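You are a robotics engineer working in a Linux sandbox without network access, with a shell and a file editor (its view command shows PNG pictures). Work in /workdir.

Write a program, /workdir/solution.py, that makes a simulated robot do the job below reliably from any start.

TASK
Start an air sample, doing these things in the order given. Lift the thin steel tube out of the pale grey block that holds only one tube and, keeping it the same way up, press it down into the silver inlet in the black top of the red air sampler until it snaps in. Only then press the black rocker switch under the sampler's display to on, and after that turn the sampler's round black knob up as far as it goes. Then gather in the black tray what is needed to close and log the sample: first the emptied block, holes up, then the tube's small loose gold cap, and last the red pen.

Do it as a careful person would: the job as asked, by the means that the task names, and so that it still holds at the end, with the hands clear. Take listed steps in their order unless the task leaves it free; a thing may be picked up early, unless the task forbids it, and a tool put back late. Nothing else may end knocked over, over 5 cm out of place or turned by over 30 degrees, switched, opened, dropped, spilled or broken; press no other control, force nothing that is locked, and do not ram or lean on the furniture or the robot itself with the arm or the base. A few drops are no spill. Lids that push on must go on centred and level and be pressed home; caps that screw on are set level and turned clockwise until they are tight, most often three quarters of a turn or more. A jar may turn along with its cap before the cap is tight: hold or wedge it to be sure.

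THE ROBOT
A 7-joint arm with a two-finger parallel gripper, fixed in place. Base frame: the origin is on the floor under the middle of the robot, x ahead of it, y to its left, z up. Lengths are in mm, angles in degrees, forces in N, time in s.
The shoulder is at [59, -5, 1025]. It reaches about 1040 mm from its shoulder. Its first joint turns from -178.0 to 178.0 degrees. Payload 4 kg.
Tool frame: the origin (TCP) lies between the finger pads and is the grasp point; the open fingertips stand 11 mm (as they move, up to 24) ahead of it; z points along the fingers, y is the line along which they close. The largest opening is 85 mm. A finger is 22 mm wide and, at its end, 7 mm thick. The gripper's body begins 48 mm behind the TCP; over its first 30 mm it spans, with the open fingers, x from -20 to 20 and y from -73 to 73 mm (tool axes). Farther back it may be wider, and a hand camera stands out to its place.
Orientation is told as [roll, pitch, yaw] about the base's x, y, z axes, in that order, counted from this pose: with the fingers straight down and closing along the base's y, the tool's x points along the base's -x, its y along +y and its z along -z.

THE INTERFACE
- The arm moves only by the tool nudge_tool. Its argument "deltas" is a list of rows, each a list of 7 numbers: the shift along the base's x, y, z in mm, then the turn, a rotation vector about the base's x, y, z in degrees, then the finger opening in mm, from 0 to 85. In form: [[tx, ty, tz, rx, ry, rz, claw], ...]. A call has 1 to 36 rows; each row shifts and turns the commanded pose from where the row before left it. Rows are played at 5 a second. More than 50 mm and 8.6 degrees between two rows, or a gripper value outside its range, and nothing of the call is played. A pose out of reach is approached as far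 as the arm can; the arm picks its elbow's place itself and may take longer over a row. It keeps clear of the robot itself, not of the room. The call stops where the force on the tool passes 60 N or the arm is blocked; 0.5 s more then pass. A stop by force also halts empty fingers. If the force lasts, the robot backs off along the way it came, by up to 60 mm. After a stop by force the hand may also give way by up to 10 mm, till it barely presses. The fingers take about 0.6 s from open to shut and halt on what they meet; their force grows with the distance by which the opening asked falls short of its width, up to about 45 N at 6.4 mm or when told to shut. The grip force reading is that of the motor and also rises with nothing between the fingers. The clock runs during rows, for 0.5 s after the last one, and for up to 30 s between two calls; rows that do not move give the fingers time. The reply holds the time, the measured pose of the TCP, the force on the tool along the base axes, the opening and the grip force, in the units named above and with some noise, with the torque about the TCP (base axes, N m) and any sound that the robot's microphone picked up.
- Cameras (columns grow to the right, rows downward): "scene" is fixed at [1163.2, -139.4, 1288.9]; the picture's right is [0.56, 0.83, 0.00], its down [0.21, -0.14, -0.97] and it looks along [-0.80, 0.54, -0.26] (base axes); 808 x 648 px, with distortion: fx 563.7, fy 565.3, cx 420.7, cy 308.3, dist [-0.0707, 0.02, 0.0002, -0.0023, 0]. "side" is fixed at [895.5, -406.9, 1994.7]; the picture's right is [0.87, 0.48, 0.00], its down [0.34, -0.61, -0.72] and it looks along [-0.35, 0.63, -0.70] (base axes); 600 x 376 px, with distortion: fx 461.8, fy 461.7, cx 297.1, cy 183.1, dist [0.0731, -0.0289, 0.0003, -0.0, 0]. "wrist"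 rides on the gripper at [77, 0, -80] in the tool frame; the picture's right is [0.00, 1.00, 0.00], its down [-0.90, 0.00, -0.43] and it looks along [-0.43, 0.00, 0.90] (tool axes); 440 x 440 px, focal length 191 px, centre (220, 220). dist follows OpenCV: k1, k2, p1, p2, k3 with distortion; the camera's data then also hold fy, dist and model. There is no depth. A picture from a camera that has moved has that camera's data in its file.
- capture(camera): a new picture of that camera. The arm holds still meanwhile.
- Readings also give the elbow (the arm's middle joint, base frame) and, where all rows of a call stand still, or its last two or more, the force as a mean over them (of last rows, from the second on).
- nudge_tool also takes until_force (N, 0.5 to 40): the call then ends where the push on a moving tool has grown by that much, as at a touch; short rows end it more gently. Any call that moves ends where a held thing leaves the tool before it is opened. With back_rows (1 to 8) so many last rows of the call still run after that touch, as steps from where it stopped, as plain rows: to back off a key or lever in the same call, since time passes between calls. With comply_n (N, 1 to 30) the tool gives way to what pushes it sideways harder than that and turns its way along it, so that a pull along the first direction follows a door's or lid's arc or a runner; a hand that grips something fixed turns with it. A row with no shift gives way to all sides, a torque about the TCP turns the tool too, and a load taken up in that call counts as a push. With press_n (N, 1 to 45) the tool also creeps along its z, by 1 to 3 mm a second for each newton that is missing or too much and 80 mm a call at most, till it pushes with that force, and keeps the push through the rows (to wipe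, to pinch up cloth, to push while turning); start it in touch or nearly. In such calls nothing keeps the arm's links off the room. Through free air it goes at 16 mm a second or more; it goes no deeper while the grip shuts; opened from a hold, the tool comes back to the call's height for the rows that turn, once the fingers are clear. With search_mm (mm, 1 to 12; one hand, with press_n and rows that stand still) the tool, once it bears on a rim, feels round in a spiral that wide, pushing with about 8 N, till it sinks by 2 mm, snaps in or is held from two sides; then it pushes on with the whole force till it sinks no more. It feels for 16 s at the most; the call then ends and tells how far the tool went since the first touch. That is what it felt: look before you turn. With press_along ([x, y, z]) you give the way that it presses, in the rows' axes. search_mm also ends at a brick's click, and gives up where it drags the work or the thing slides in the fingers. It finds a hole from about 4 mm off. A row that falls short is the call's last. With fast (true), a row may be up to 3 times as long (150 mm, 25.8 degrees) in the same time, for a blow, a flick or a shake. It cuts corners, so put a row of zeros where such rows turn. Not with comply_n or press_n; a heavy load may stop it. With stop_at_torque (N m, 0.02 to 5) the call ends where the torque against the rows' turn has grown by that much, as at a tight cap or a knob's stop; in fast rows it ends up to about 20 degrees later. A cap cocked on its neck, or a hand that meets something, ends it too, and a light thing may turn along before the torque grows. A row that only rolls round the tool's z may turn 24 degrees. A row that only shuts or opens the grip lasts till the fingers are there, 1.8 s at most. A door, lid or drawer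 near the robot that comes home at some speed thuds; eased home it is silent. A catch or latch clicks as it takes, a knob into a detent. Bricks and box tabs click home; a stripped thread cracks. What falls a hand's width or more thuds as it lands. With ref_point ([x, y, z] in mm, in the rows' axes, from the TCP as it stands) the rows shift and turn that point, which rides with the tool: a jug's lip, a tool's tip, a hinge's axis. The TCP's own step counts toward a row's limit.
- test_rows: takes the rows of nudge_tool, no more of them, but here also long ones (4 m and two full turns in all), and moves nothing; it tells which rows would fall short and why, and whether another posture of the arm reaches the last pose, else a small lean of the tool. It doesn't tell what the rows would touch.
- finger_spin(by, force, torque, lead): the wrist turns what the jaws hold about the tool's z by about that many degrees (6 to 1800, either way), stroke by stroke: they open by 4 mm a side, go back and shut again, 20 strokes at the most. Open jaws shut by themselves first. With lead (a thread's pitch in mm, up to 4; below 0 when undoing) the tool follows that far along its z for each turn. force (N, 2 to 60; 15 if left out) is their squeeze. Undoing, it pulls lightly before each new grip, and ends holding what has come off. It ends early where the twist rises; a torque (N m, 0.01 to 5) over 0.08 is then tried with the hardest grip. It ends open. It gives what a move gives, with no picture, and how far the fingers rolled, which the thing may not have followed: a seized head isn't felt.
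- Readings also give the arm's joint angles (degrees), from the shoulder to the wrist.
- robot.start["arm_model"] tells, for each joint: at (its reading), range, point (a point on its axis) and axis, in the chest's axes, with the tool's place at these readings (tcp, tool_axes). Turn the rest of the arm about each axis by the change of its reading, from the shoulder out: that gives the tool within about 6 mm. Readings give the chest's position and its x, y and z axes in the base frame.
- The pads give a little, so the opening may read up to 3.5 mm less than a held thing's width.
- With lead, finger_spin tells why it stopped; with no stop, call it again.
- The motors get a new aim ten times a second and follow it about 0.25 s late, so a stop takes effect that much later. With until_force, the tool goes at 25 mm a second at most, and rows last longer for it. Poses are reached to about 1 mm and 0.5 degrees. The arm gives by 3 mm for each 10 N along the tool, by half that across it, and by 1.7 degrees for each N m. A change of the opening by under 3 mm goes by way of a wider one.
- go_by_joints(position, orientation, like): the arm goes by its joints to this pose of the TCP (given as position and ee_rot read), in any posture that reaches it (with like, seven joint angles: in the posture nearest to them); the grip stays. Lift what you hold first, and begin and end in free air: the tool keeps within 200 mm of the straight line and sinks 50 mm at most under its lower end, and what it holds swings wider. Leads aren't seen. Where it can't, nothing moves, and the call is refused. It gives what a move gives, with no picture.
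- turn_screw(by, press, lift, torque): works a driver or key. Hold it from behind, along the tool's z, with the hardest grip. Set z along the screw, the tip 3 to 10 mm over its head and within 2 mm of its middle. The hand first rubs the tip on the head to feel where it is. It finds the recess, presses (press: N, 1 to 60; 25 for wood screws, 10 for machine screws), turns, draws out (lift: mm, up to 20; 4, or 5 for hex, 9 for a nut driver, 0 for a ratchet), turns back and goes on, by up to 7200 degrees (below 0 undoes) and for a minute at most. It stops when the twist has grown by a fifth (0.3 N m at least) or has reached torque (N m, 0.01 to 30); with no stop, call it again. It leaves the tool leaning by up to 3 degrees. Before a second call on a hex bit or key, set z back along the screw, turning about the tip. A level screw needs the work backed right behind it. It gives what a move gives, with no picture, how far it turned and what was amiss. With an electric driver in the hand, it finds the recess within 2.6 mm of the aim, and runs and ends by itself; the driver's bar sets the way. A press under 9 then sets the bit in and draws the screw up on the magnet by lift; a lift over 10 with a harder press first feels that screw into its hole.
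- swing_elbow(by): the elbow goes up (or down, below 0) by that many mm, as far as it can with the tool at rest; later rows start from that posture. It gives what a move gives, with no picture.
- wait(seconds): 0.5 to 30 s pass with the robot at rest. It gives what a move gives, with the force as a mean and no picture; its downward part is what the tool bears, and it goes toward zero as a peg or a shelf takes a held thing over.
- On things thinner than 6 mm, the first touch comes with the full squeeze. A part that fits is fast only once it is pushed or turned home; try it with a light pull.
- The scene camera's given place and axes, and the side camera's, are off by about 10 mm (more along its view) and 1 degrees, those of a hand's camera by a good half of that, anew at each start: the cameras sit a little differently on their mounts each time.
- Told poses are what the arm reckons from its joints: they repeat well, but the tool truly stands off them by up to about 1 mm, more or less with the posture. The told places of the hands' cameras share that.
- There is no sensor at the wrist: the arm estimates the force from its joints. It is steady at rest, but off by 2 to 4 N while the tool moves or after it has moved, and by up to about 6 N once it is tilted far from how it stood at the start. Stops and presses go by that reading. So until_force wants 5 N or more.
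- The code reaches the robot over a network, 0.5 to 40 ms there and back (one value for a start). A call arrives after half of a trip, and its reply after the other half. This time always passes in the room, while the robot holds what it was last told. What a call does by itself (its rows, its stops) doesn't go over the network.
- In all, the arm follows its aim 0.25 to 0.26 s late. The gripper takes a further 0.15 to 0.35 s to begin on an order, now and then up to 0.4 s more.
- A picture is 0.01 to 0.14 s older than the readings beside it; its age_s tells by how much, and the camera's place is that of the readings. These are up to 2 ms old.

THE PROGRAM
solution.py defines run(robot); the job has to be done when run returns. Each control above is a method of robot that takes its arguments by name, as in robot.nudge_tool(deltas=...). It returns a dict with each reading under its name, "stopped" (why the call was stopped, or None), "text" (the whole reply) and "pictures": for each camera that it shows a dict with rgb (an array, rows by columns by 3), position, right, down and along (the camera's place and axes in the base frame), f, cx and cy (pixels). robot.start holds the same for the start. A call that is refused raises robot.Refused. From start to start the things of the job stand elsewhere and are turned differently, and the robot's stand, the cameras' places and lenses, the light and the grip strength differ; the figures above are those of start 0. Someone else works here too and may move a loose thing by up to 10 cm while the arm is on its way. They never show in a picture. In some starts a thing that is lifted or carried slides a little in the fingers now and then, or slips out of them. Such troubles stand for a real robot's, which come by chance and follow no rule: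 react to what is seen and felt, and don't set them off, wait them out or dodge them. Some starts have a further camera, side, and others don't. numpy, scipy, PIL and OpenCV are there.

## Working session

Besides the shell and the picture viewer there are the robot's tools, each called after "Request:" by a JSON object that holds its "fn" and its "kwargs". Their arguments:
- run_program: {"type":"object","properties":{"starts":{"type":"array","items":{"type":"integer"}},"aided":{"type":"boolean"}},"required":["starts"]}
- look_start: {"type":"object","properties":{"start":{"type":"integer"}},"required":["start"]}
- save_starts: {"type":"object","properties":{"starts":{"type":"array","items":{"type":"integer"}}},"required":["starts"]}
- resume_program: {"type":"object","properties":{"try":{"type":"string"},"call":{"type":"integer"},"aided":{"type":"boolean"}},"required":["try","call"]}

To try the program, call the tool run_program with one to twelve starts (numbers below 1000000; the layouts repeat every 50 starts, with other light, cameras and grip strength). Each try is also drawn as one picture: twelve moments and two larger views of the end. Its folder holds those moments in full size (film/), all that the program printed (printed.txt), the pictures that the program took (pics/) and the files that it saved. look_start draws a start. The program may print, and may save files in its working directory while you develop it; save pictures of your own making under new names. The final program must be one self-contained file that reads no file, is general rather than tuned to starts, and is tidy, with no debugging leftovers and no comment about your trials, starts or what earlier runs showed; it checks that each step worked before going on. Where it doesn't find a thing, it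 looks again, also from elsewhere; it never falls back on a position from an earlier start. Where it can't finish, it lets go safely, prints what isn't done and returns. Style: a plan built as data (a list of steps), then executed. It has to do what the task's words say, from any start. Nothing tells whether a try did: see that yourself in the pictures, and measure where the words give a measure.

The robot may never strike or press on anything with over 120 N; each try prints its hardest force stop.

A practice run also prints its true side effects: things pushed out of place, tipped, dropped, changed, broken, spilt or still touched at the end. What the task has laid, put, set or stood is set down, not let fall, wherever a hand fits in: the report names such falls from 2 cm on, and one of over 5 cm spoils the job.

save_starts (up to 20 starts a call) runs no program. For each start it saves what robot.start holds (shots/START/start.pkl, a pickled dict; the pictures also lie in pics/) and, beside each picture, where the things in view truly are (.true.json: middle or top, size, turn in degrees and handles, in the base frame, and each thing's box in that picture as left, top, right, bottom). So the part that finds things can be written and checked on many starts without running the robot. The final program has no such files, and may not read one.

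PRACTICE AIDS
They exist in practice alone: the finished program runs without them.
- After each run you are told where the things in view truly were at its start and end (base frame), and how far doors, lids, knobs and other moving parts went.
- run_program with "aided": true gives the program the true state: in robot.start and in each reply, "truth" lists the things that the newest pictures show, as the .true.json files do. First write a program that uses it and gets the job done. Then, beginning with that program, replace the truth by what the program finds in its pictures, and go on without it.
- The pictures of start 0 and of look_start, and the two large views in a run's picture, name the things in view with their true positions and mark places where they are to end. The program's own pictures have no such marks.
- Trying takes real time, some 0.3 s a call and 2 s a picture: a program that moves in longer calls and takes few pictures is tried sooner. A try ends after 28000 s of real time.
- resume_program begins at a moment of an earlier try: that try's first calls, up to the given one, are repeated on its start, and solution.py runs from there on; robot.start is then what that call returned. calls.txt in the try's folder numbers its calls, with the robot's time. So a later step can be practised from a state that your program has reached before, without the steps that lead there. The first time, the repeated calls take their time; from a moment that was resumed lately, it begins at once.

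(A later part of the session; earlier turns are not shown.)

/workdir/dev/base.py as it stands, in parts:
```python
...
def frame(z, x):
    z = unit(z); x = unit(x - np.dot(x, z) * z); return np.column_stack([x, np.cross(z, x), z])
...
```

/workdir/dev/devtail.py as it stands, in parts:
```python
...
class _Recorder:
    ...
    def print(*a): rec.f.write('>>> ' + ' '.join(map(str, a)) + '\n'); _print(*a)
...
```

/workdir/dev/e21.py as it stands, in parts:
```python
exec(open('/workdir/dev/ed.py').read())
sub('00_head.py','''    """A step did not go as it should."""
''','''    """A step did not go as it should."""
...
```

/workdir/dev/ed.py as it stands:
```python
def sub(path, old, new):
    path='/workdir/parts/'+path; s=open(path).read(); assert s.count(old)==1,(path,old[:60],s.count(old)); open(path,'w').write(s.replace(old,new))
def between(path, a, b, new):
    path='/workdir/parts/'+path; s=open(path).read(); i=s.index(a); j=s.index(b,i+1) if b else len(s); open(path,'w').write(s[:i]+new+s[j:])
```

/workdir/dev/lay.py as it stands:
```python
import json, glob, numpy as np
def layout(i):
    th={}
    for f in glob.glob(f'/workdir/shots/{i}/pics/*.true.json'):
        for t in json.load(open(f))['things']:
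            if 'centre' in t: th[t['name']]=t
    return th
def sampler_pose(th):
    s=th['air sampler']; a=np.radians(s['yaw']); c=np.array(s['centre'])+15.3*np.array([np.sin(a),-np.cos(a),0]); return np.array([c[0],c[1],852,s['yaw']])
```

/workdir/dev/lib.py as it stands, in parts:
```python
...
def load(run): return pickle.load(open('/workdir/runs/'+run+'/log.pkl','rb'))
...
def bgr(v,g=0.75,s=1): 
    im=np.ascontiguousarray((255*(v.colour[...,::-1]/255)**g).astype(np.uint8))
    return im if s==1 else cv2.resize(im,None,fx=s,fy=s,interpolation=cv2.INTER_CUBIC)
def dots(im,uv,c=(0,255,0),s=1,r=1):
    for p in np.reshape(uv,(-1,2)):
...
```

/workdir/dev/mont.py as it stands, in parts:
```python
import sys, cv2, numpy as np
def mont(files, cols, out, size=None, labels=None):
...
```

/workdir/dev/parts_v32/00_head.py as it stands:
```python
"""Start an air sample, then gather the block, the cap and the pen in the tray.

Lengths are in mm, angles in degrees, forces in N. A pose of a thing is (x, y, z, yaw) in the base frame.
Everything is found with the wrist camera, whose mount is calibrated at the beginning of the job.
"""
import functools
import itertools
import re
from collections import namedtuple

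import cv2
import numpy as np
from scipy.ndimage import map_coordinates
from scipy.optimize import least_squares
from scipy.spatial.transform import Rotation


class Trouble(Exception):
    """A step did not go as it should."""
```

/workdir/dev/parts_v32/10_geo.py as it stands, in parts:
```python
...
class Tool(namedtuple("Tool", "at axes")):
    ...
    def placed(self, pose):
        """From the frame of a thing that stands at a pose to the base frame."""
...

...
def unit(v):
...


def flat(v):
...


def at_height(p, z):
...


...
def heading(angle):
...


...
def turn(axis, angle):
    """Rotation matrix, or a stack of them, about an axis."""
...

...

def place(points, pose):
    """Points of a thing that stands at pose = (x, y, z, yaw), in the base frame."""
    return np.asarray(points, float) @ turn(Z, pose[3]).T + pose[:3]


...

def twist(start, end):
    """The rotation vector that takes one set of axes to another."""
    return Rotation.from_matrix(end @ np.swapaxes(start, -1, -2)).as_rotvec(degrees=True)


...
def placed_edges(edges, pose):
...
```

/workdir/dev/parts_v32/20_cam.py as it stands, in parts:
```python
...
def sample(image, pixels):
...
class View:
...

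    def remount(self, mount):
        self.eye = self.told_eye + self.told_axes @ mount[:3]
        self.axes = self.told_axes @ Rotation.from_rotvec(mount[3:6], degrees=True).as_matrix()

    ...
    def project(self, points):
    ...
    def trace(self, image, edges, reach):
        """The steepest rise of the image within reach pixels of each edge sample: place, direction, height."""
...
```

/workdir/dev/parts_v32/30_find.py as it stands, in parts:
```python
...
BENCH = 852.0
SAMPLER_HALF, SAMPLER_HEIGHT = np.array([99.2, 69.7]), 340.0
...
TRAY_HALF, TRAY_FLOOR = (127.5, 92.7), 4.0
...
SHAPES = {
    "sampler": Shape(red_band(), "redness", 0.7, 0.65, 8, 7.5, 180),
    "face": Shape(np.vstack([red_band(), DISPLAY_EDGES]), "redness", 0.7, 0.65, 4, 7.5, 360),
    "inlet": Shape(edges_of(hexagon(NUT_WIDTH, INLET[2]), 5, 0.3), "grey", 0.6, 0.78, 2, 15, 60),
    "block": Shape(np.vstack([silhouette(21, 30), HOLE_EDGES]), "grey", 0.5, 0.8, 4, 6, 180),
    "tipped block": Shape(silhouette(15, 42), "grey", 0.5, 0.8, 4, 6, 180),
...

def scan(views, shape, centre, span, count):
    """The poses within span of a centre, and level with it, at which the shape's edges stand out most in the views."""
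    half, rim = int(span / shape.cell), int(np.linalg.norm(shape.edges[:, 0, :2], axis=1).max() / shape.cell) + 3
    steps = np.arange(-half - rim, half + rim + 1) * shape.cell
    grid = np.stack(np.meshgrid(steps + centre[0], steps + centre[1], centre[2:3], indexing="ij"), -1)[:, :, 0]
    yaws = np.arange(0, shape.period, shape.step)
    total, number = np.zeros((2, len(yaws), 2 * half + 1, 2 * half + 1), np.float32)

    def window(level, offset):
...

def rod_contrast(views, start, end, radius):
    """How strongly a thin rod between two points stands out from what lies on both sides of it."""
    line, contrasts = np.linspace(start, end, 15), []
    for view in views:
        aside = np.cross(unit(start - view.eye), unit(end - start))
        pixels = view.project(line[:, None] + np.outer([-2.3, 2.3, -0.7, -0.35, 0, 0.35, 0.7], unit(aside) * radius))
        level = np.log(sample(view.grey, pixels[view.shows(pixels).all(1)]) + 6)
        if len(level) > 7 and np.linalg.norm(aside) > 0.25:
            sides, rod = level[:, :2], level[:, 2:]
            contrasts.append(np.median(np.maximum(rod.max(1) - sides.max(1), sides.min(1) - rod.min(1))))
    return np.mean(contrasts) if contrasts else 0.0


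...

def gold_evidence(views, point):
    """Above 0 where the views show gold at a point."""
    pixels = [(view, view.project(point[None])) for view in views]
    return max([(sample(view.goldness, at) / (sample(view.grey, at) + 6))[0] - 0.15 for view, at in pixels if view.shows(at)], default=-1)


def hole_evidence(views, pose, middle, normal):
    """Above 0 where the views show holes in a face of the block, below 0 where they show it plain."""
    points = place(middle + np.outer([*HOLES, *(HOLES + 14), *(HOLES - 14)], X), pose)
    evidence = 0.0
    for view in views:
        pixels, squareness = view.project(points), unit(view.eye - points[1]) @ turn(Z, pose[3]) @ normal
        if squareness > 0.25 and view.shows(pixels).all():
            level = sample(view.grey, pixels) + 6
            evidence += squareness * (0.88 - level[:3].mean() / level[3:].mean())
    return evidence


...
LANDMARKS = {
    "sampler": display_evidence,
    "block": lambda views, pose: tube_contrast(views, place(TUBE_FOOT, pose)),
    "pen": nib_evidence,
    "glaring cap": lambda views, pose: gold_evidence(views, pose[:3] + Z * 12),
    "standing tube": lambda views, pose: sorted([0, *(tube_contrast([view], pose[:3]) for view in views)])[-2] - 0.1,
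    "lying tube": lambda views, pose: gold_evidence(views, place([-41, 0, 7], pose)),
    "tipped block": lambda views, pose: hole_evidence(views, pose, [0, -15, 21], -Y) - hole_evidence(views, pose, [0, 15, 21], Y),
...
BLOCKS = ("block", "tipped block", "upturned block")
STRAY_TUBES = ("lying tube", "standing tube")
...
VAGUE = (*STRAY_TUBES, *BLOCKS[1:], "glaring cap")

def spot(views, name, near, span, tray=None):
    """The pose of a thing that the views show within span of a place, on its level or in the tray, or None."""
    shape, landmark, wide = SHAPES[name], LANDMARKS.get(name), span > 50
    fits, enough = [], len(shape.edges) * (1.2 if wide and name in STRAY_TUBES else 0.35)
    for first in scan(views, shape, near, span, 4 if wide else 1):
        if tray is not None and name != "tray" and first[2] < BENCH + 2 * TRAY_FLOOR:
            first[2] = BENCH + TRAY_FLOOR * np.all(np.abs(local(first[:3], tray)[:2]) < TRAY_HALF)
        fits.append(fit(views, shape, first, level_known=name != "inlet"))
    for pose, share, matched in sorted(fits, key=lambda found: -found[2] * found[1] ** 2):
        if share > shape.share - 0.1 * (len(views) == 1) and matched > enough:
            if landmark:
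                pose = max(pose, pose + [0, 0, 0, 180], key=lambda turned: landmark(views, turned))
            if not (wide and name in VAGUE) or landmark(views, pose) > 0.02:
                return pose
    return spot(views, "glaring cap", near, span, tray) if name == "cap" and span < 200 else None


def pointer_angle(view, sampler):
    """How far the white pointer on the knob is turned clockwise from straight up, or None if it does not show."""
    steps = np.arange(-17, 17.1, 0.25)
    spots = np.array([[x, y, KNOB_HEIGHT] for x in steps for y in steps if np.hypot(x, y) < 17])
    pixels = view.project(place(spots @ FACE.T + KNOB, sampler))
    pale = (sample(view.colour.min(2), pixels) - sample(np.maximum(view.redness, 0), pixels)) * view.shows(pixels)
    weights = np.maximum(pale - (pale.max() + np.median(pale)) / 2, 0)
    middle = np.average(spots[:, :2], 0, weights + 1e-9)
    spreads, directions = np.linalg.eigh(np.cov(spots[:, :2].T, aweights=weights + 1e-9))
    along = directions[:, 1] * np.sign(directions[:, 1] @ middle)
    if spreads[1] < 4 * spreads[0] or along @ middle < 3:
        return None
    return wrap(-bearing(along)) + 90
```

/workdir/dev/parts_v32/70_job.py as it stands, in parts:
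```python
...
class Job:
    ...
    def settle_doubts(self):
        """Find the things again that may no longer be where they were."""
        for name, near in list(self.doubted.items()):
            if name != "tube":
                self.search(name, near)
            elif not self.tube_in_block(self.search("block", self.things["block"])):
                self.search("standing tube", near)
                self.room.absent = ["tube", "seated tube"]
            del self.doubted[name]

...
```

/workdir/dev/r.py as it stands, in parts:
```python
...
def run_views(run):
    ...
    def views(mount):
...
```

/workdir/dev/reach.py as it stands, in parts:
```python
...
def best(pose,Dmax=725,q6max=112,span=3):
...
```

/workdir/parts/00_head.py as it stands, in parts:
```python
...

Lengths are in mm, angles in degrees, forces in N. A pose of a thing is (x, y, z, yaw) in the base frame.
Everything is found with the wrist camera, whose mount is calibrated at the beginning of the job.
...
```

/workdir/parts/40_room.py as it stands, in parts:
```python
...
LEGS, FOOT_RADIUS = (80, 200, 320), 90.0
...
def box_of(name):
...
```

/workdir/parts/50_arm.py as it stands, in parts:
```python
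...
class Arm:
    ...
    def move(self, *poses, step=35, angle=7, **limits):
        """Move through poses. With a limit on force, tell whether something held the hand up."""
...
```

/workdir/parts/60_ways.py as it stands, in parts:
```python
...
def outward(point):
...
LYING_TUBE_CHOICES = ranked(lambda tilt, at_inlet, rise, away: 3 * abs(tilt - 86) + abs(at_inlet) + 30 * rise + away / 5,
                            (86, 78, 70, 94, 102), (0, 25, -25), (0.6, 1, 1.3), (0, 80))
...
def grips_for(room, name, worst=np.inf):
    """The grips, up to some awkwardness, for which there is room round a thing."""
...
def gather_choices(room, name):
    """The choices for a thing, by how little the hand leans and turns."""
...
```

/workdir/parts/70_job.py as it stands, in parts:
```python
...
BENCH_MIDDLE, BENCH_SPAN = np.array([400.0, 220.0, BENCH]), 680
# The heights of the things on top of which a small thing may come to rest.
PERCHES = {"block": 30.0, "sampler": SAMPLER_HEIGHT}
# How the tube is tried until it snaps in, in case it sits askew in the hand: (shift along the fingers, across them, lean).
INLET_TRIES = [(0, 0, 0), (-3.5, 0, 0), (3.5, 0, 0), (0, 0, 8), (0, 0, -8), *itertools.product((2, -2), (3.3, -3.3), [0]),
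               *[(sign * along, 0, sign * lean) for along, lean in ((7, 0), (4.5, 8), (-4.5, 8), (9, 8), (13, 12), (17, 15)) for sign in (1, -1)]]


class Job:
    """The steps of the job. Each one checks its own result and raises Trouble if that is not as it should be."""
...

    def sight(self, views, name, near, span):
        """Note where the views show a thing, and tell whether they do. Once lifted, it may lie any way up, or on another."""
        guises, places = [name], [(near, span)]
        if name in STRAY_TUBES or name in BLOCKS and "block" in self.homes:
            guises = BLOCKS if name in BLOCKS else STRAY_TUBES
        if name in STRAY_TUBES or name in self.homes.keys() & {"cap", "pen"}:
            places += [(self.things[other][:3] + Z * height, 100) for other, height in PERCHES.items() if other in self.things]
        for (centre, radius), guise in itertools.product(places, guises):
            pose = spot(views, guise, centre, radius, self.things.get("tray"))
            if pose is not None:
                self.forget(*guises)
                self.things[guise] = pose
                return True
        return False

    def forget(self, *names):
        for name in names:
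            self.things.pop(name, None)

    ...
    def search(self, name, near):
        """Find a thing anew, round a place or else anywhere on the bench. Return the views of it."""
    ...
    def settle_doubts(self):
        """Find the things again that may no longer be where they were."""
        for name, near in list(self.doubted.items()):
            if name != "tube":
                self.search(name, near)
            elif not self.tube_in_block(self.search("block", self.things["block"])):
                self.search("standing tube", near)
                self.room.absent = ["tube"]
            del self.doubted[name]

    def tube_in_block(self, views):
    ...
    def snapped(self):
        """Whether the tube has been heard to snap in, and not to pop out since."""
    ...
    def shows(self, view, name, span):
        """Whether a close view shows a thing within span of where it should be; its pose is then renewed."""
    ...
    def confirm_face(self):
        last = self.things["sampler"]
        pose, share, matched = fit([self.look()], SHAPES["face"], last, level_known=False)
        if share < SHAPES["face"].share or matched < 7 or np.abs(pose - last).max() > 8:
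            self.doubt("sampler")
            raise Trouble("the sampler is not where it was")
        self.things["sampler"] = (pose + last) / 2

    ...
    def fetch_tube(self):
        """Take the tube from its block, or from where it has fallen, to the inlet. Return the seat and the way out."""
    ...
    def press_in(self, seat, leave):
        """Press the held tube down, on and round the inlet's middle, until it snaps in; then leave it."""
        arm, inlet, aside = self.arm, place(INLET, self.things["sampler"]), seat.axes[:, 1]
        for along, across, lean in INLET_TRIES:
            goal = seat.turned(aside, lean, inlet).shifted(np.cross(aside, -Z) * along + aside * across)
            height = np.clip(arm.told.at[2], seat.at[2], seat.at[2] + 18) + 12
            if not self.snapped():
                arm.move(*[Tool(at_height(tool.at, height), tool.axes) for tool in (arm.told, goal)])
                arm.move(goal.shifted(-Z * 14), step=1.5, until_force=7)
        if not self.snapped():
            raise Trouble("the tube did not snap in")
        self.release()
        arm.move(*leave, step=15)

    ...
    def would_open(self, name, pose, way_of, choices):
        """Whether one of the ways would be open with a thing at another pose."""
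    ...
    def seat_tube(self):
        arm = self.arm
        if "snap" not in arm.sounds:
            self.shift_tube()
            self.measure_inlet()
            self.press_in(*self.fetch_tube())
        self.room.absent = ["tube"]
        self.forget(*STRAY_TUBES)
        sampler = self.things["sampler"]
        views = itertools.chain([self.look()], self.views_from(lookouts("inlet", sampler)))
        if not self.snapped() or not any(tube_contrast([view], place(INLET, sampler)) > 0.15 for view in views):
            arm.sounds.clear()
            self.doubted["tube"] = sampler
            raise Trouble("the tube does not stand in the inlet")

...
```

View /workdir/dev/a.png

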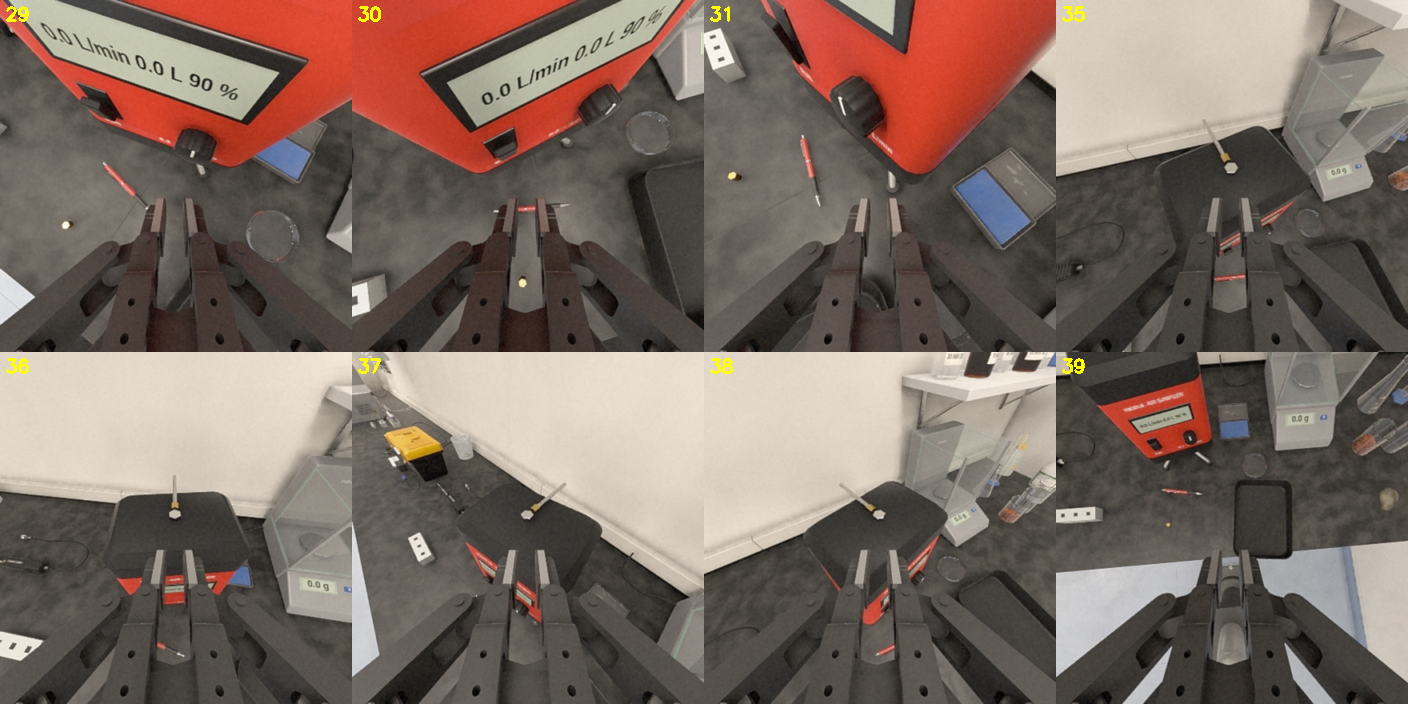

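```bash
cd /workdir && cp -r parts dev/parts_v35 && cat dev/ed.py dev/lib.py && grep -n "np.r_\[\|\[0, 0, 0, \|\[3\]\|zeros(4)\|shift, 0\]" parts/*.py | grep -v "20_cam\|50_arm" | cut -c1-190
```

```text
def sub(path, old, new):
    path='/workdir/parts/'+path; s=open(path).read(); assert s.count(old)==1,(path,old[:60],s.count(old)); open(path,'w').write(s.replace(old,new))
def between(path, a, b, new):
    path='/workdir/parts/'+path; s=open(path).read(); i=s.index(a); j=s.index(b,i+1) if b else len(s); open(path,'w').write(s[:i]+new+s[j:])
import glob, pickle, sys, time
for f in sorted(glob.glob('/workdir/parts/[0-9]*.py')): exec(compile(open(f).read(),f,'exec'))
sys.path.insert(0,'/workdir/dev')
from mont import mont
import lay
np.set_printoptions(precision=2,suppress=True,linewidth=170)
def load(run): return pickle.load(open('/workdir/runs/'+run+'/log.pkl','rb'))
def views_of(run,mount=np.zeros(6)):
    return {t:View(r['pictures'][c],r['arm']['width'],mount) for t,c,r in load(run) if c=='wrist'}
def tri(obs):
    A=np.zeros((3,3)); b=np.zeros(3)
    for v,uv in obs:
        d=v.rays(np.array(uv,float)); Q=np.eye(3)-np.outer(d,d); A+=Q; b+=Q@v.eye
    P=np.linalg.solve(A,b); return P,[np.round(v.project(P)-uv,1) for v,uv in obs]
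def bgr(v,g=0.75,s=1): 
    im=np.ascontiguousarray((255*(v.colour[...,::-1]/255)**g).astype(np.uint8))
    return im if s==1 else cv2.resize(im,None,fx=s,fy=s,interpolation=cv2.INTER_CUBIC)
def dots(im,uv,c=(0,255,0),s=1,r=1):
    for p in np.reshape(uv,(-1,2)):
        if np.abs(p).max()<5000: cv2.circle(im,(int((p[0]*s-.5)*8),int((p[1]*s-.5)*8)),int(r*8),c,-1,cv2.LINE_AA,3)
S7=[1,3,4,8,10,12,18,22,25,32,34,38]
parts/10_geo.py:22:        return Tool(place(self.at, pose), turn(Z, pose[3]) @ self.axes)
parts/10_geo.py:26:        return Tool(local(self.at, pose), turn(Z, -pose[3]) @ self.axes)
parts/10_geo.py:69:    return np.asarray(points, float) @ turn(Z, pose[3]).T + pose[:3]
parts/10_geo.py:73:    return (points - pose[:3]) @ turn(Z, pose[3])
parts/10_geo.py:119:    moved = edges @ turn(Z, pose[3]).T
parts/30_find.py:86:        yield np.r_[grid[i + rim, j + rim], yaws[k]]
parts/30_find.py:92:    free, change = np.array([1, 1, not level_known, 1]), np.zeros(4)
parts/30_find.py:144:        squareness = unit(view.eye - points[5]) @ heading(sampler[3] - 90)
parts/30_find.py:160:        pixels, squareness = view.project(points), unit(view.eye - points[1]) @ turn(Z, pose[3]) @ normal
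parts/30_find.py:195:                pose = max(pose, pose + [0, 0, 0, 180], key=lambda turned: landmark(views, turned))
parts/40_room.py:82:        self.things, self.absent = dict(things, robot=np.zeros(4)), absent
parts/60_ways.py:59:    seat = held.placed(np.r_[inlet, outward(inlet) + at_inlet])
parts/60_ways.py:71:    grasp = held.placed(np.r_[foot, outward(foot) + at_foot])
parts/60_ways.py:89:    turned = clear.turned(Z, wrap(outward(sampler) + at_inlet - pose[3]), clear.at).shifted(Z * 40)
parts/60_ways.py:103:    azimuth, count = sampler[3] + flat_side, int(abs(swing) / 10) + 1
parts/60_ways.py:108:        return np.r_[place((heading(leg) - heading(leg + stride)) * FOOT_RADIUS, sampler), sampler[3] + stride]
parts/60_ways.py:113:        rocked = walk[-1].turned(heading(sampler[3] + leg + 90), 2, foot)
parts/60_ways.py:124:        return 3 * abs(swing - part) + abs(wrap(sampler[3] + flat_side + part / 2 - outward(sampler))) + abs(tilt - 55)
parts/60_ways.py:150:    out = heading(things["sampler"][3] - 90) * (10 + room / 2)
parts/60_ways.py:159:    yaw = tray[3] + slot[2] + end
parts/60_ways.py:160:    return np.r_[place([*slot[:2], TRAY_FLOOR], tray) - heading(yaw) * box_of(name)[:, 0].mean(), yaw]
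parts/60_ways.py:222:        first, last = pose[3] + grip.side, tray[3] + slot[2] + end + grip.side
parts/60_ways.py:231:    (_, half, top), yaw = box_of(name)[1], home[3] + spin
parts/60_ways.py:233:    level = holding(name, grip).placed(np.r_[edge - heading(yaw + 90) * half, yaw])
parts/60_ways.py:240:        return awkwardness(name, grip) + abs(wrap(spin, 180)) + abs(wrap(home[3] + spin - 90 - outward(home))) / 2 + pull / 4
parts/60_ways.py:260:    hands = ranked(lambda side, tilt, lean: tilt + 2 * abs(lean) + abs(wrap(pose[3] + side - outward(pose))) / 8,
parts/60_ways.py:262:    return ((name, shift, *hand) for shift in shifts if grips_for(room.having(name, pose + [*shift, 0]), name, 18) for hand in hands)
parts/70_job.py:99:        pose[3] = last[3] + wrap(pose[3] - last[3], SHAPES[name].period)
parts/70_job.py:100:        if abs(pose[3] - last[3]) > 30 or name == "pen" and nib_evidence([view], pose) < -0.4:
parts/70_job.py:127:                self.things["sampler"] = np.r_[inlet[:3], sampler[3]]
parts/70_job.py:189:            self.doubted[self.load] = np.r_[at_height((grasp if held else arm.tool).at, BENCH), 0]
parts/70_job.py:313:        return all(self.would_open("sampler", self.things["sampler"] + [0, 0, 0, swing], *need) for need in needs)
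parts/70_job.py:320:            swing = wrap(yaw - self.things["sampler"][3])
parts/70_job.py:330:            self.things["sampler"] = self.things["sampler"] + [0, 0, 0, choice[0]]
parts/70_job.py:352:            self.turn_sampler(self.things["sampler"][3] + swing + 15 * np.sign(swing))
parts/70_job.py:409:        if abs(wrap(self.things["sampler"][3] - self.homes["sampler"][3])) > 10:
parts/70_job.py:410:            self.turn_sampler(self.homes["sampler"][3])
```

```bash
cd /workdir && python - <<'E'
exec(open('dev/ed.py').read())
sub('00_head.py','A pose of a thing is (x, y, z, yaw) in the base frame.','Poses are given in the base frame.')
g='10_geo.py'
sub(g,'turn(Z, pose[3]) @ self.axes)','attitude(pose) @ self.axes)')
sub(g,'turn(Z, -pose[3]) @ self.axes)','attitude(pose).T @ self.axes)')
between(g,'def place(points, pose):','def twist(','''def posed(point, yaw=0.0, pitch=0.0):
    """The pose of a thing: its place, its turn about the upright, and then its lean about the x and y axes."""
    return np.r_[point, yaw, heading(yaw + 90)[:2] * pitch]


def swung(pose, angle):
    return pose + [0, 0, 0, angle, 0, 0]


def leans(pose):
    return pose[4:].any()


def attitude(pose):
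    return turn([*pose[4:], 0], 1) @ turn(Z, pose[3]) if leans(pose) else turn(Z, pose[3])


def place(points, pose):
    """Points of a thing that stands at a pose, in the base frame."""
    return np.asarray(points, float) @ attitude(pose).T + pose[:3]


def local(points, pose):
    return (points - pose[:3]) @ attitude(pose)


''')
sub(g,'moved = edges @ turn(Z, pose[3]).T','moved = edges @ attitude(pose).T')
sub('40_room.py','robot=np.zeros(4)','robot=posed(0 * Z)')
w='60_ways.py'
sub(w,'held.placed(np.r_[inlet, outward(inlet) + at_inlet])','held.placed(posed(inlet, outward(inlet) + at_inlet))')
sub(w,'held.placed(np.r_[foot, outward(foot) + at_foot])','held.placed(posed(foot, outward(foot) + at_foot))')
sub(w,'np.r_[place((heading(leg) - heading(leg + stride)) * FOOT_RADIUS, sampler), sampler[3] + stride]','posed(place((heading(leg) - heading(leg + stride)) * FOOT_RADIUS, sampler), sampler[3] + stride)')
sub(w,'np.r_[place([*slot[:2], TRAY_FLOOR], tray) - heading(yaw) * box_of(name)[:, 0].mean(), yaw]','posed(place([*slot[:2], TRAY_FLOOR], tray) - heading(yaw) * box_of(name)[:, 0].mean(), yaw)')
sub(w,'placed(np.r_[edge - heading(yaw + 90) * half, yaw])','placed(posed(edge - heading(yaw + 90) * half, yaw))')
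sub(w,'pose + [*shift, 0]','pose + posed(shift)')
j='70_job.py'
sub(j,'np.r_[inlet[:3], sampler[3]]','posed(inlet[:3], sampler[3])')
sub(j,'np.r_[at_height((grasp if held else arm.tool).at, BENCH), 0]','posed(at_height((grasp if held else arm.tool).at, BENCH))')
sub(j,'self.things["sampler"] + [0, 0, 0, swing]','swung(self.things["sampler"], swing)')
sub(j,'self.things["sampler"] + [0, 0, 0, choice[0]]','swung(self.things["sampler"], choice[0])')
sub(j,'last, level_known=False)','last, UPRIGHT)')
between(j,'    def sight(self','    def forget(','''    def sight(self, views, name, near, span):
        """Note where the views show a thing, and tell whether they do. Once lifted, it may lie any way, or on another."""
        guises, places, fallen = [name], [(at_height(near, BENCH), span)], False
        for family in FAMILIES:
            if name in family and (name in STRAY_TUBES or family[0] in self.homes):
                guises, fallen = family, True
        if fallen and name not in BLOCKS:
            places += [(self.things[other][:3] + Z * height, 100) for other, height in PERCHES.items() if other in self.things]
        for (centre, radius), guise in itertools.product(places, guises):
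            pitches = PITCHES if fallen and guise in PROPPED and radius < BENCH_SPAN else PITCHES[:1]
            pose = spot(views, guise, centre, radius, self.things.get("tray"), pitches)
            if pose is not None:
                self.forget(*guises)
                self.things[guise] = pose
                return True
        return False

''')
sub(j,'''PERCHES = {"block": 30.0, "sampler": SAMPLER_HEIGHT}
''','''PERCHES = {"block": 30.0, "sampler": SAMPLER_HEIGHT}
# The guises of each thing that is carried; those that may come to rest propped on one end, and at what pitches.
FAMILIES = [BLOCKS, STRAY_TUBES, ["cap"], ["pen"]]
PROPPED, PITCHES = ("block", "lying tube", "pen"), (0, 7, 20, 32, 44)
''')
f='30_find.py'
between(f,'def scan(','def rod_contrast(','''def scan(views, shape, centre, span, count, pitch):
    """The poses within span of a centre, resting on its level, at which the shape's edges stand out most in the views."""
    edges, base = shape.edges @ turn(Y, pitch).T, centre[2] + shape.edges[:, 0, 0].max() * np.sin(np.radians(pitch))
    half, rim = int(span / shape.cell), int(np.linalg.norm(edges[:, 0, :2], axis=1).max() / shape.cell) + 3
    steps = np.arange(-half - rim, half + rim + 1) * shape.cell
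    grid = np.stack(np.meshgrid(steps + centre[0], steps + centre[1], [base], indexing="ij"), -1)[:, :, 0]
    yaws, heights = np.arange(0, 360 if pitch else shape.period, shape.step), np.round(edges[:, 0, 2])
    total, number = np.zeros((2, len(yaws), 2 * half + 1, 2 * half + 1), np.float32)

    def window(level, offset):
        i, j = np.round(offset[:2] / shape.cell).astype(int) + rim
        return level[i:i + 2 * half + 1, j:j + 2 * half + 1]

    for view, z in itertools.product(views, np.unique(heights)):
        pixels = view.project(grid + Z * z)
        level, shown = sample(getattr(view, shape.channel), pixels), view.shows(pixels)
        scale = (sample(view.grey, pixels) + 6) * np.float32(shape.contrast / 2)
        to_eye = (view.eye - window(grid, 0 * Z)).astype(np.float32)
        for k, turned in enumerate(edges[heights == z] @ turn(Z, -yaws)[:, None]):
            for point, _, bright, facing in turned:
                light, dark = point + np.outer([1, -1], unit(flat(bright))) * shape.cell
                seen = window(shown, light) & window(shown, dark)
                if facing[2] < 0.7:
                    seen &= to_eye @ facing.astype(np.float32) > point @ facing
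                rise = (window(level, light) - window(level, dark)) / (window(scale, light) + window(scale, dark))
                total[k] += np.clip(rise, -1, 1) * seen
                number[k] += seen
    total /= number + 0.3 * len(edges)
    for _ in range(count):
        k, i, j = np.unravel_index(np.argmax(total), total.shape)
        yield posed(grid[i + rim, j + rim], yaws[k], pitch)
        total[:, max(i - rim // 2, 0):i + rim // 2 + 1, max(j - rim // 2, 0):j + rim // 2 + 1] = -np.inf


# Which figures of a pose a fit may change.
ON_LEVEL, UPRIGHT, ANYHOW = np.array([[1, 1, 0, 1, 0, 0], [1, 1, 1, 1, 0, 0], [1, 1, 1, 1, 1, 1]], bool)


def fit(views, shape, first, free=ON_LEVEL):
    """Draw a pose onto the edges in the views. Returns it, the share of its edges that match, and their number."""
    figures, stiffness = np.eye(6)[free], np.array([0.02, 0.02, 0.1, 0.01, 0.1, 0.1])[free]
    change = np.zeros(len(figures))
    for reach in [2.5 * shape.cell] * int(free.all()) + [1.3 * shape.cell, 0.6 * shape.cell, 0]:
        traced, wanted = [], 0
        for view in views:
            edges = placed_edges(shape.edges, first + change @ figures)
            per_mm = view.focal / np.linalg.norm(view.eye - edges[:, 0].mean(0))
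            pixels, normal, peak = view.trace(getattr(view, shape.channel), edges, max(1.5, round(reach * per_mm)))
            seen = view.shows(pixels) & (np.sum(unit(view.eye - edges[:, 0]) * edges[:, 3], 1) > 0.02)
            found = seen & (peak > 0.15 * shape.contrast * (sample(view.grey, pixels) + 6))
            traced.append((view, shape.edges[found, 0], pixels[found], normal[found] / max(per_mm, 1)))
            wanted += seen.sum()

        def errors(guess):
            return np.concatenate([np.sum((view.project(place(points, first + guess @ figures)) - pixels) * normal, 1)
                                   for view, points, pixels, normal in traced] + [guess * stiffness])

        result = least_squares(errors, change, loss="cauchy", f_scale=0.5 + reach / 8)
        change = result.x
    matched = np.sum(np.abs(result.fun[:-len(change)]) < 1.5)
    return first + change @ figures, matched / max(wanted, 1), matched


''')
sub(f,'unit(view.eye - points[1]) @ turn(Z, pose[3]) @ normal','unit(view.eye - points[1]) @ attitude(pose) @ normal')
between(f,'def spot(','def pointer_angle(','''def spot(views, name, near, span, tray=None, pitches=(0,)):
    """The pose of a thing that the views show within span of a place, resting on its level or in the tray, or None."""
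    shape, landmark, wide = SHAPES[name], LANDMARKS.get(name), span > 50
    fits, enough = [], len(shape.edges) * (1.2 if wide and name in STRAY_TUBES else 0.35)
    for pitch in pitches:
        for first in [near] if leans(near) else scan(views, shape, near, span, 4 if wide else 1, pitch):
            if tray is not None and name != "tray" and not leans(first) and first[2] < BENCH + 2 * TRAY_FLOOR:
                first[2] = BENCH + TRAY_FLOOR * np.all(np.abs(local(first[:3], tray)[:2]) < TRAY_HALF)
            fits.append(fit(views, shape, first, ANYHOW if pitch else UPRIGHT if name == "inlet" else ON_LEVEL))
    for pose, share, matched in sorted(fits, key=lambda found: -found[2] * found[1] ** 2 * (0.75 if leans(found[0]) else 1)):
        if share > shape.share - 0.1 * (len(views) == 1) and matched > enough:
            if landmark:
                pose = max(pose, swung(pose, 180), key=lambda turned: landmark(views, turned))
            if not (wide and name in VAGUE) or landmark(views, pose) > 0.02:
                return pose
    return spot(views, "glaring cap", near, span, tray) if name == "cap" and span < 200 else None


''')
E
./build.sh; python - <<'E'
exec(open('/workdir/dev/r.py').read())
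V=run_views('035_start135')
tray=posed([560,164,852],136)
for ks in ([20,21],[23,24],[26,27],[29,30],[29,30,31],[47,48],[47,48,49]):
    t=time.time(); vs=[V[k] for k in ks]
    p=spot(vs,'block',np.array([357,345,852.]),160,tray,PITCHES); print(ks,p,None if p is None else (fit(vs,SHAPES['block'],p,ANYHOW)[1:],place([0,0,15],p)),round(time.time()-t,1))
    if p is not None: print('   ',[ (k,spot([V[k]],'block',p,12,tray) is not None) for k in (22,25,28,40,46)])
E
```

```text
1681 solution.py
[20, 21] [288.75 420.68 859.34 323.39  -0.64   7.76] ((np.float64(0.9885057471264368), np.int64(86)), array([290.77, 420.85, 874.2 ])) 3.0
    [(22, True), (25, True), (28, True), (40, True), (46, True)]
[23, 24] [288.45 419.8  860.6  323.11  -1.52   7.62] ((np.float64(0.9886363636363636), np.int64(87)), array([290.44, 420.2 , 875.46])) 2.9
    [(22, True), (25, True), (28, True), (40, True), (46, True)]
[26, 27] [289.01 420.02 859.79 322.99  -1.76   7.44] ((np.float64(0.9886363636363636), np.int64(87)), array([290.95, 420.48, 874.65])) 3.0
    [(22, True), (25, True), (28, True), (40, True), (46, True)]
[29, 30] [288.79 419.99 860.1  323.04  -1.59   7.46] ((np.float64(1.0), np.int64(88)), array([290.74, 420.41, 874.97])) 2.8
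    [(22, True), (25, True), (28, True), (40, True), (46, True)]
[29, 30, 31] [288.78 419.84 860.54 323.15  -1.33   7.54] ((np.float64(1.0), np.int64(127)), array([290.75, 420.19, 875.41])) 4.2
    [(22, True), (25, True), (28, True), (40, True), (46, True)]
[47, 48] [289.   419.97 860.04 323.03  -1.52   7.35] ((np.float64(1.0), np.int64(88)), array([290.92, 420.36, 874.92])) 2.8
    [(22, True), (25, True), (28, True), (40, True), (46, True)]
[47, 48, 49] [289.02 419.94 860.28 323.12  -1.35   7.36] ((np.float64(1.0), np.int64(131)), array([290.94, 420.29, 875.15])) 4.1
    [(22, True), (25, True), (28, True), (40, True), (46, True)]
```

```bash
cd /workdir && cat > dev/tubeset.py <<'E'
exec(open('/workdir/dev/r.py').read())
import os,re
cases=[]
for d in sorted(glob.glob('/workdir/runs/0[123]*_start*')):
    if not (os.path.exists(d+'/calls.pkl') and os.path.exists(d+'/trace.txt')): continue
    L=open(d+'/trace.txt').read().splitlines(); pics=[]; 
    for i,l in enumerate(L):
        if l.startswith('>>>') or l.startswith('=='): pics=[]
        m=re.match(r'\d+ picture (\d+)',l)
        if m: pics.append(int(m[1]))
        if l.startswith('-- lying_tube_way') or l.startswith("-- gather_way ('lying tube'"):
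            nxt=[x for x in L[i+1:i+9] if ' nudge ' in x]
            if len(nxt)>3 and not any(x.startswith('>>>') for x in L[i+1:i+6]):
                p=eval(re.search(r'p=(\[[^]]*\])',nxt[2])[1]); w=re.search(r'w=([\d.]+)',nxt[3])[1]
                cases.append((os.path.basename(d),list(pics),p,float(w)))
            pics=[]
pickle.dump(cases,open('/workdir/dev/tubeset.pkl','wb'))
for c in cases: print(c)
E
python dev/tubeset.py | cut -c1-150
```

```text
('025_start11', [30, 31], [294.5, 783.5, 952.9], 6.5)
('025_start11', [32, 33, 34, 35], [482.9, 255.0, 951.3], 6.5)
('025_start9', [], [190.2, 780.4, 952.9], 6.4)
('025_start9', [15, 16, 17, 18, 19, 20], [461.5, 188.5, 951.3], 6.4)
('026_start12', [10, 11, 12, 13, 14, 15], [233.5, 688.2, 888.8], 0.0)
('026_start12', [18, 19, 20, 21], [233.1, 688.4, 890.1], 0.0)
('026_start12', [24, 25, 26, 27], [232.6, 688.8, 890.5], 0.0)
('026_start12', [30, 31, 32, 33], [227.9, 690.1, 949.5], 6.4)
('026_start19', [10, 11, 12, 13, 14, 15], [194.8, 528.5, 947.7], 0.0)
('027_start12', [10, 11, 12, 13, 14, 15], [210.2, 702.7, 877.8], 6.4)
('028_start22', [10, 11, 12, 13], [118.4, 579.0, 876.3], 6.5)
('028_start22', [14, 15, 16, 17], [595.4, 125.4, 880.8], 6.5)
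('028_start24', [10, 11, 12, 13, 14, 15], [363.4, 562.8, 878.2], 6.3)
('028_start33', [14, 15, 16, 17, 18, 19, 20, 21, 22, 23, 24, 25, 26, 27, 28, 29, 30, 31, 32, 33, 34, 35, 36, 37], [241.5, 630.1, 878.1], 6.4)
('028_start33', [38, 39, 40, 41], [503.6, 164.5, 880.9], 6.4)
('028_start9', [], [215.5, 722.1, 876.0], 6.4)
('028_start9', [15, 16, 17, 18], [464.7, 165.4, 881.1], 6.4)
('029_start58', [10, 11, 12, 13, 14, 15, 16, 17, 18, 19, 20, 21, 22, 23, 24, 25, 26, 27, 28], [139.7, 553.6, 876.7], 6.3)
('035_start131', [15, 16, 17, 18], [169.1, 722.3, 878.3], 6.3)
('035_start131', [19, 20, 21, 22], [618.8, 172.5, 880.6], 6.3)
('035_start134', [16, 17], [679.1, 406.5, 878.6], 6.4)
('035_start134', [19, 20], [680.9, 407.7, 878.4], 6.4)
('035_start134', [22, 23], [684.4, 396.8, 878.2], 6.4)
('035_start134', [24, 25, 26, 27], [501.6, -136.1, 881.1], 6.4)
('035_start134', [], [609.3, 98.0, 878.5], 9.6)
('035_start134', [48, 49, 50, 51], [516.6, -142.4, 881.2], 10.0)
```

```bash
cd /workdir && python - <<'E'
exec(open('dev/ed.py').read())
sub('20_cam.py','''    def remount(self, mount):
        self.eye''','''    @functools.cached_property
    def relief(self):
        """How much each pixel differs from its surroundings: high on thin things, on dark and on pale ground."""
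        return np.abs(self.grey - cv2.medianBlur(self.grey.astype(np.uint8), 25))

    def remount(self, mount):
        self.eye''')
E
cat > dev/t_tube.py <<'E'
exec(open('/workdir/dev/r.py').read())
cases=pickle.load(open('/workdir/dev/tubeset.pkl','rb'))
cases=[c for c in cases if c[1] and not c[0].startswith('025') and c[3]<9]+[('035_start134',[35,36,37,38],[820,115,1215],6)]
cache={}
for run,pics,p,w in cases:
    if run not in cache: cache={run:run_views(run)}
    V=cache[run]; out=[]
    near=np.array([p[0]+30,p[1]-20,852. if p[2]<1100 else 1192.]); 
    tray=posed([p[0],p[1],852.]) if p[1]<260 and p[2]<1100 else None
    for ch in sys.argv[1:]:
        SHAPES['lying tube']=SHAPES['lying tube']._replace(channel=ch); row=[]
        for ks in ([pics[-2:]] if len(pics)==2 else [pics[:2],pics[-3:]] if len(pics)!=4 or p[2]>1100 else [pics[:2]]):
            vs=[V[k] for k in ks]; q=spot(vs,'lying tube',near,160,tray)
            row.append('   -      ' if q is None else f'{np.linalg.norm(q[:2]-p[:2]):4.0f} {fit(vs,SHAPES["lying tube"],q)[1]:.2f} ')
            if q is not None: best=q
        v=V[pics[-1]+1]; r=fit([v],SHAPES['lying tube'],best); row.append(f'c {r[1]:.2f} {np.linalg.norm(r[0][:3]-best[:3]):.1f}')
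        out.append(ch+' '+''.join(row))
    print(run,pics[0],' | '.join(out))
E
python dev/t_tube.py grey relief
```

```text
026_start12 10 grey   11 1.00   12 0.96 c 0.92 1.4 | relief   10 1.00   12 0.94 c 0.92 1.6
026_start12 18 grey   11 1.00 c 0.92 0.2 | relief   11 1.00 c 0.92 0.3
026_start12 24 grey   11 1.00 c 0.92 0.1 | relief   11 1.00 c 0.92 0.1
026_start12 30 grey   10 1.00 c 0.92 0.4 | relief   10 1.00 c 0.92 0.4
026_start19 10 grey   19 0.96    -      c 0.92 1.2 | relief   19 0.96    -      c 0.92 1.1
027_start12 10 grey   11 1.00   12 1.00 c 0.92 0.6 | relief   11 1.00   12 1.00 c 0.92 0.6
028_start22 10 grey    9 1.00 c 1.00 1.6 | relief    9 1.00 c 1.00 1.9
028_start22 14 grey    -      c 0.00 0.0 | relief    -      c 0.00 0.0
028_start24 10 grey   20 1.00    -      c 0.88 2.4 | relief   20 1.00    -      c 0.88 2.8
028_start33 14 grey   38 1.00    -      c 1.00 0.7 | relief   37 1.00    -      c 1.00 0.7
028_start33 38 grey    -      c 0.00 0.0 | relief    -      c 0.00 0.0
028_start9 15 grey    -      c 0.00 0.0 | relief    -      c 0.00 0.0
029_start58 10 grey    -         -      c 0.00 0.0 | relief    -         -      c 0.00 0.0
035_start131 15 grey    1 1.00 c 1.00 1.3 | relief    1 1.00 c 1.00 1.8
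035_start131 19 grey    -      c 0.00 0.0 | relief    -      c 0.00 0.0
035_start134 16 grey    2 1.00 c 0.96 1.3 | relief    2 1.00 c 0.92 1.3
035_start134 19 grey    2 1.00 c 1.00 0.6 | relief    2 1.00 c 1.00 0.6
035_start134 22 grey    2 1.00 c 1.00 0.8 | relief    2 1.00 c 1.00 0.5
035_start134 24 grey    -      c 0.00 0.0 | relief    -      c 0.00 0.0
035_start134 35 grey    -         -      c 0.00 0.0 | relief    -         -      c 0.00 0.0
```

```bash
cd /workdir && python - <<'E'
exec(open('/workdir/dev/r.py').read())
V=run_views('035_start134')
for ch in ('grey','relief'):
  sh=SHAPES['lying tube']._replace(channel=ch)
  for ks in ([35,36],[36,37,38]):
    vs=[V[k] for k in ks]
    for pitch in (0,7,20):
        res=[fit(vs,sh,f,ANYHOW if pitch else ON_LEVEL) for f in scan(vs,sh,np.array([774,108,1192.]),100,4,pitch)]
        p,s,m=max(res,key=lambda r:r[1]**2*r[2]); print(ch,ks,pitch,p,round(s,2),m,[round(float(LANDMARKS['lying tube'](vs,q)),2) for q in (p,swung(p,180))])
        if pitch==0: best=p
ims=[]
for k in (35,36,37,38):
    v=V[k]; c=v.project(best[:3]).astype(int); sl=np.s_[c[1]-40:c[1]+40,c[0]-40:c[0]+40]
    im=bgr(v,1,4); dots(im,v.project(place(sh.edges[:,0],best)),(0,255,0),4,1); ims.append(im[4*(c[1]-40):4*(c[1]+40),4*(c[0]-40):4*(c[0]+40)])
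for k in (35,36,37,38):
    v=V[k]; c=v.project(best[:3]).astype(int); sl=np.s_[c[1]-40:c[1]+40,c[0]-40:c[0]+40]
    ims.append(cv2.resize(np.dstack([np.clip(v.relief[sl]*2,0,255).astype(np.uint8)]*3),None,fx=4,fy=4))
mont(ims,4,'dev/a.png')
E
```

```text
grey [35, 36] 0 [ 798.33  167.63 1192.    102.73    0.      0.  ] 0.71 37 [-0.05, -0.02]
grey [35, 36] 7 [ 806.85  154.09 1184.8   108.99   -1.56   23.04] 0.75 39 [-0.02, -0.0]
grey [35, 36] 20 [ 798.2   111.87 1191.62  185.31    3.95    1.56] 0.63 33 [-0.04, -0.05]
grey [36, 37, 38] 0 [ 820.12  112.24 1192.      3.17    0.      0.  ] 0.5 39 [0.41, -0.05]
grey [36, 37, 38] 7 [ 828.92   64.65 1185.1   104.23    2.97    0.91] 0.54 42 [-0.04, -0.04]
grey [36, 37, 38] 20 [ 687.07  233.72 1195.03   84.22   -7.4    51.91] 0.71 37 [-0.02, -0.02]
relief [35, 36] 0 [ 787.23   24.66 1192.     14.42    0.      0.  ] 0.69 36 [-0.06, -0.05]
relief [35, 36] 7 [ 813.76  112.83 1185.85  191.94   -0.12  -11.06] 0.71 37 [-0.02, -0.05]
relief [35, 36] 20 [ 765.75   12.29 1180.92    2.7     5.92   14.74] 0.83 43 [-0.07, -0.05]
relief [36, 37, 38] 0 [ 799.91  110.68 1192.      2.86    0.      0.  ] 0.56 44 [-0.04, -0.02]
relief [36, 37, 38] 7 [ 798.77  111.5  1189.28  187.29    1.84    2.73] 0.65 51 [-0.03, -0.04]
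relief [36, 37, 38] 20 [ 687.4   225.95 1197.47   88.29   -5.8    40.92] 0.81 42 [-0.03, -0.03]
```

View /workdir/dev/a.png

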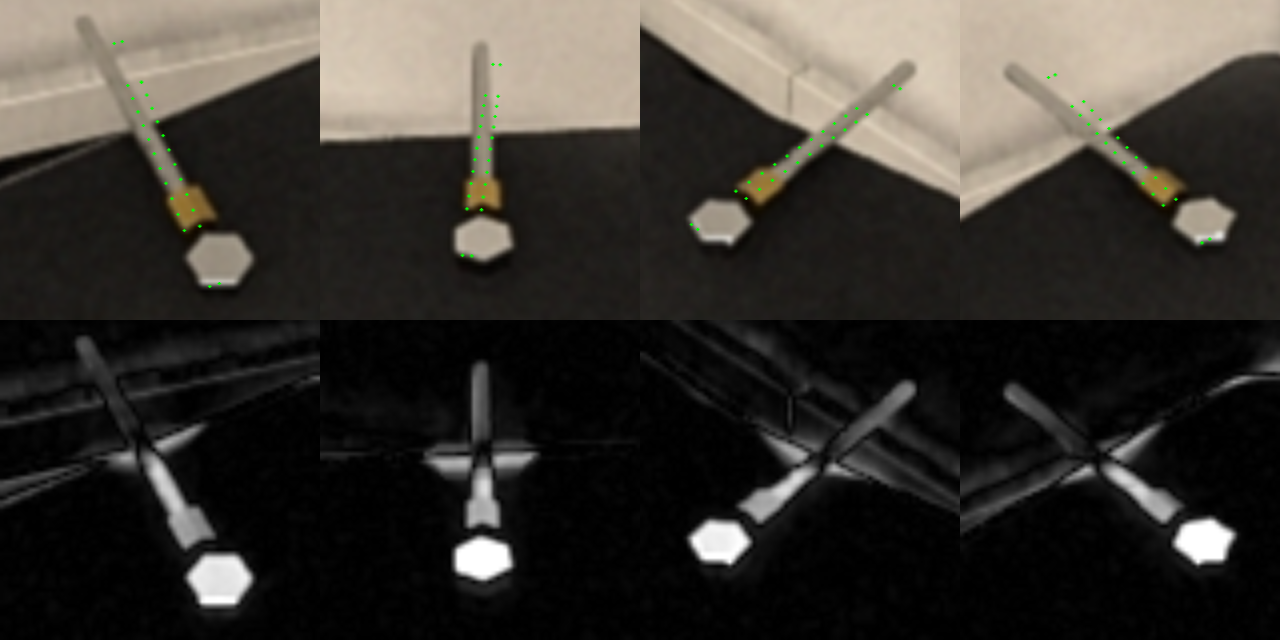

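```bash
cd /workdir && python - <<'E'
exec(open('dev/ed.py').read())
between('20_cam.py','    @functools.cached_property','    def remount(self, mount):','')
E
python - <<'E'
exec(open('/workdir/dev/r.py').read())
start,calls=pickle.load(open('runs/035_start134/calls.pkl','rb'))
class R: pass
r=R(); r.start=start; job=Job(r)
job.things.update(sampler=posed([774,108,852],-78),tray=posed([488,-140,852],173),block=posed([559,480,852],-91),cap=posed([500,180,852]),pen=posed([614,108,852],79))
for absent in (['tube'],['tube','seated tube']):
  job.room.absent=absent
  for yaw in (3,50,95,140,183):
    pose=posed(np.array([774,108,1192.])+heading(yaw)*55,yaw); job.things['lying tube']=pose; t=time.time()
    print(absent,yaw,job.would_open('lying tube',pose,lying_tube_way,LYING_TUBE_CHOICES),len(grips_for(job.room,'lying tube')),job.would_open('lying tube',pose,gather_way,gather_choices(job.room,'lying tube')[:600]),round(time.time()-t))
E
```

```text
['tube'] 3 False 0 False 0
['tube'] 50 False 1 True 1
['tube'] 95 False 1 True 0
['tube'] 140 False 22 True 1
['tube'] 183 False 36 True 1
['tube', 'seated tube'] 3 False 8 True 1
['tube', 'seated tube'] 50 False 12 True 1
['tube', 'seated tube'] 95 False 6 True 1
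['tube', 'seated tube'] 140 False 22 True 1
['tube', 'seated tube'] 183 False 36 True 1
```

```bash
cd /workdir && python - <<'E'
exec(open('dev/ed.py').read())
f='30_find.py'
between(f,'def gold_evidence(','def hole_evidence(','''def tint(views, channel, point):
    """How strongly the views show a colour at a point."""
    pixels = [(view, view.project(point[None])) for view in views]
    return max([(sample(getattr(view, channel), at) / (sample(view.grey, at) + 6))[0] for view, at in pixels if view.shows(at)], default=0)


def lying_tube_evidence(views, pose):
    """Above 0 where the views show a rod with its rear end gold and its middle not red."""
    return min(tint(views, "goldness", place([-41, 0, 7], pose)) - 0.15, 0.3 - tint(views, "redness", place([0, 0, 7], pose)))


''')
sub(f,'lambda views, pose: gold_evidence(views, pose[:3] + Z * 12),','lambda views, pose: tint(views, "goldness", pose[:3] + Z * 12) - 0.15,')
sub(f,'lambda views, pose: gold_evidence(views, place([-41, 0, 7], pose)),','lying_tube_evidence,')
sub(f,'''    for pitch in pitches:
''','''    overhanging = name == "lying tube" and near[2] > BENCH + 20  # and so partly seen against a pale ground
    for pitch in pitches:
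''')
sub(f,'shape.share - 0.1 * (len(views) == 1) and','shape.share - 0.1 * (len(views) == 1) - 0.3 * overhanging and')
j='70_job.py'
sub(j,'''                self.room.absent = ["tube"]
            del self''','''                self.room.absent = ["tube", "seated tube"]
            del self''')
sub(j,'''        for along, across, lean in INLET_TRIES:
''','''        self.room.absent = ["tube"]
        for along, across, lean in INLET_TRIES:
''')
sub(j,'''            if not self.snapped():
                arm.move(*[Tool''','''            if not self.snapped() and arm.width > 2:
                arm.move(*[Tool''')
sub(j,'''            self.press_in(*self.fetch_tube())
        self.room.absent = ["tube"]
''','''            self.press_in(*self.fetch_tube())
''')
E
grep -n "absent" parts/*.py
```

```text
parts/40_room.py:81:    def __init__(self, things=(), absent=()):
parts/40_room.py:82:        self.things, self.absent = dict(things, robot=posed(0 * Z)), absent
parts/40_room.py:86:        return Room({**self.things, name: pose}, self.absent)
parts/40_room.py:104:            if owner not in self.things or part in touching or part in self.absent:
parts/70_job.py:88:                self.room.absent = ["tube", "seated tube"]
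parts/70_job.py:249:        self.room.absent = ["tube"]
```

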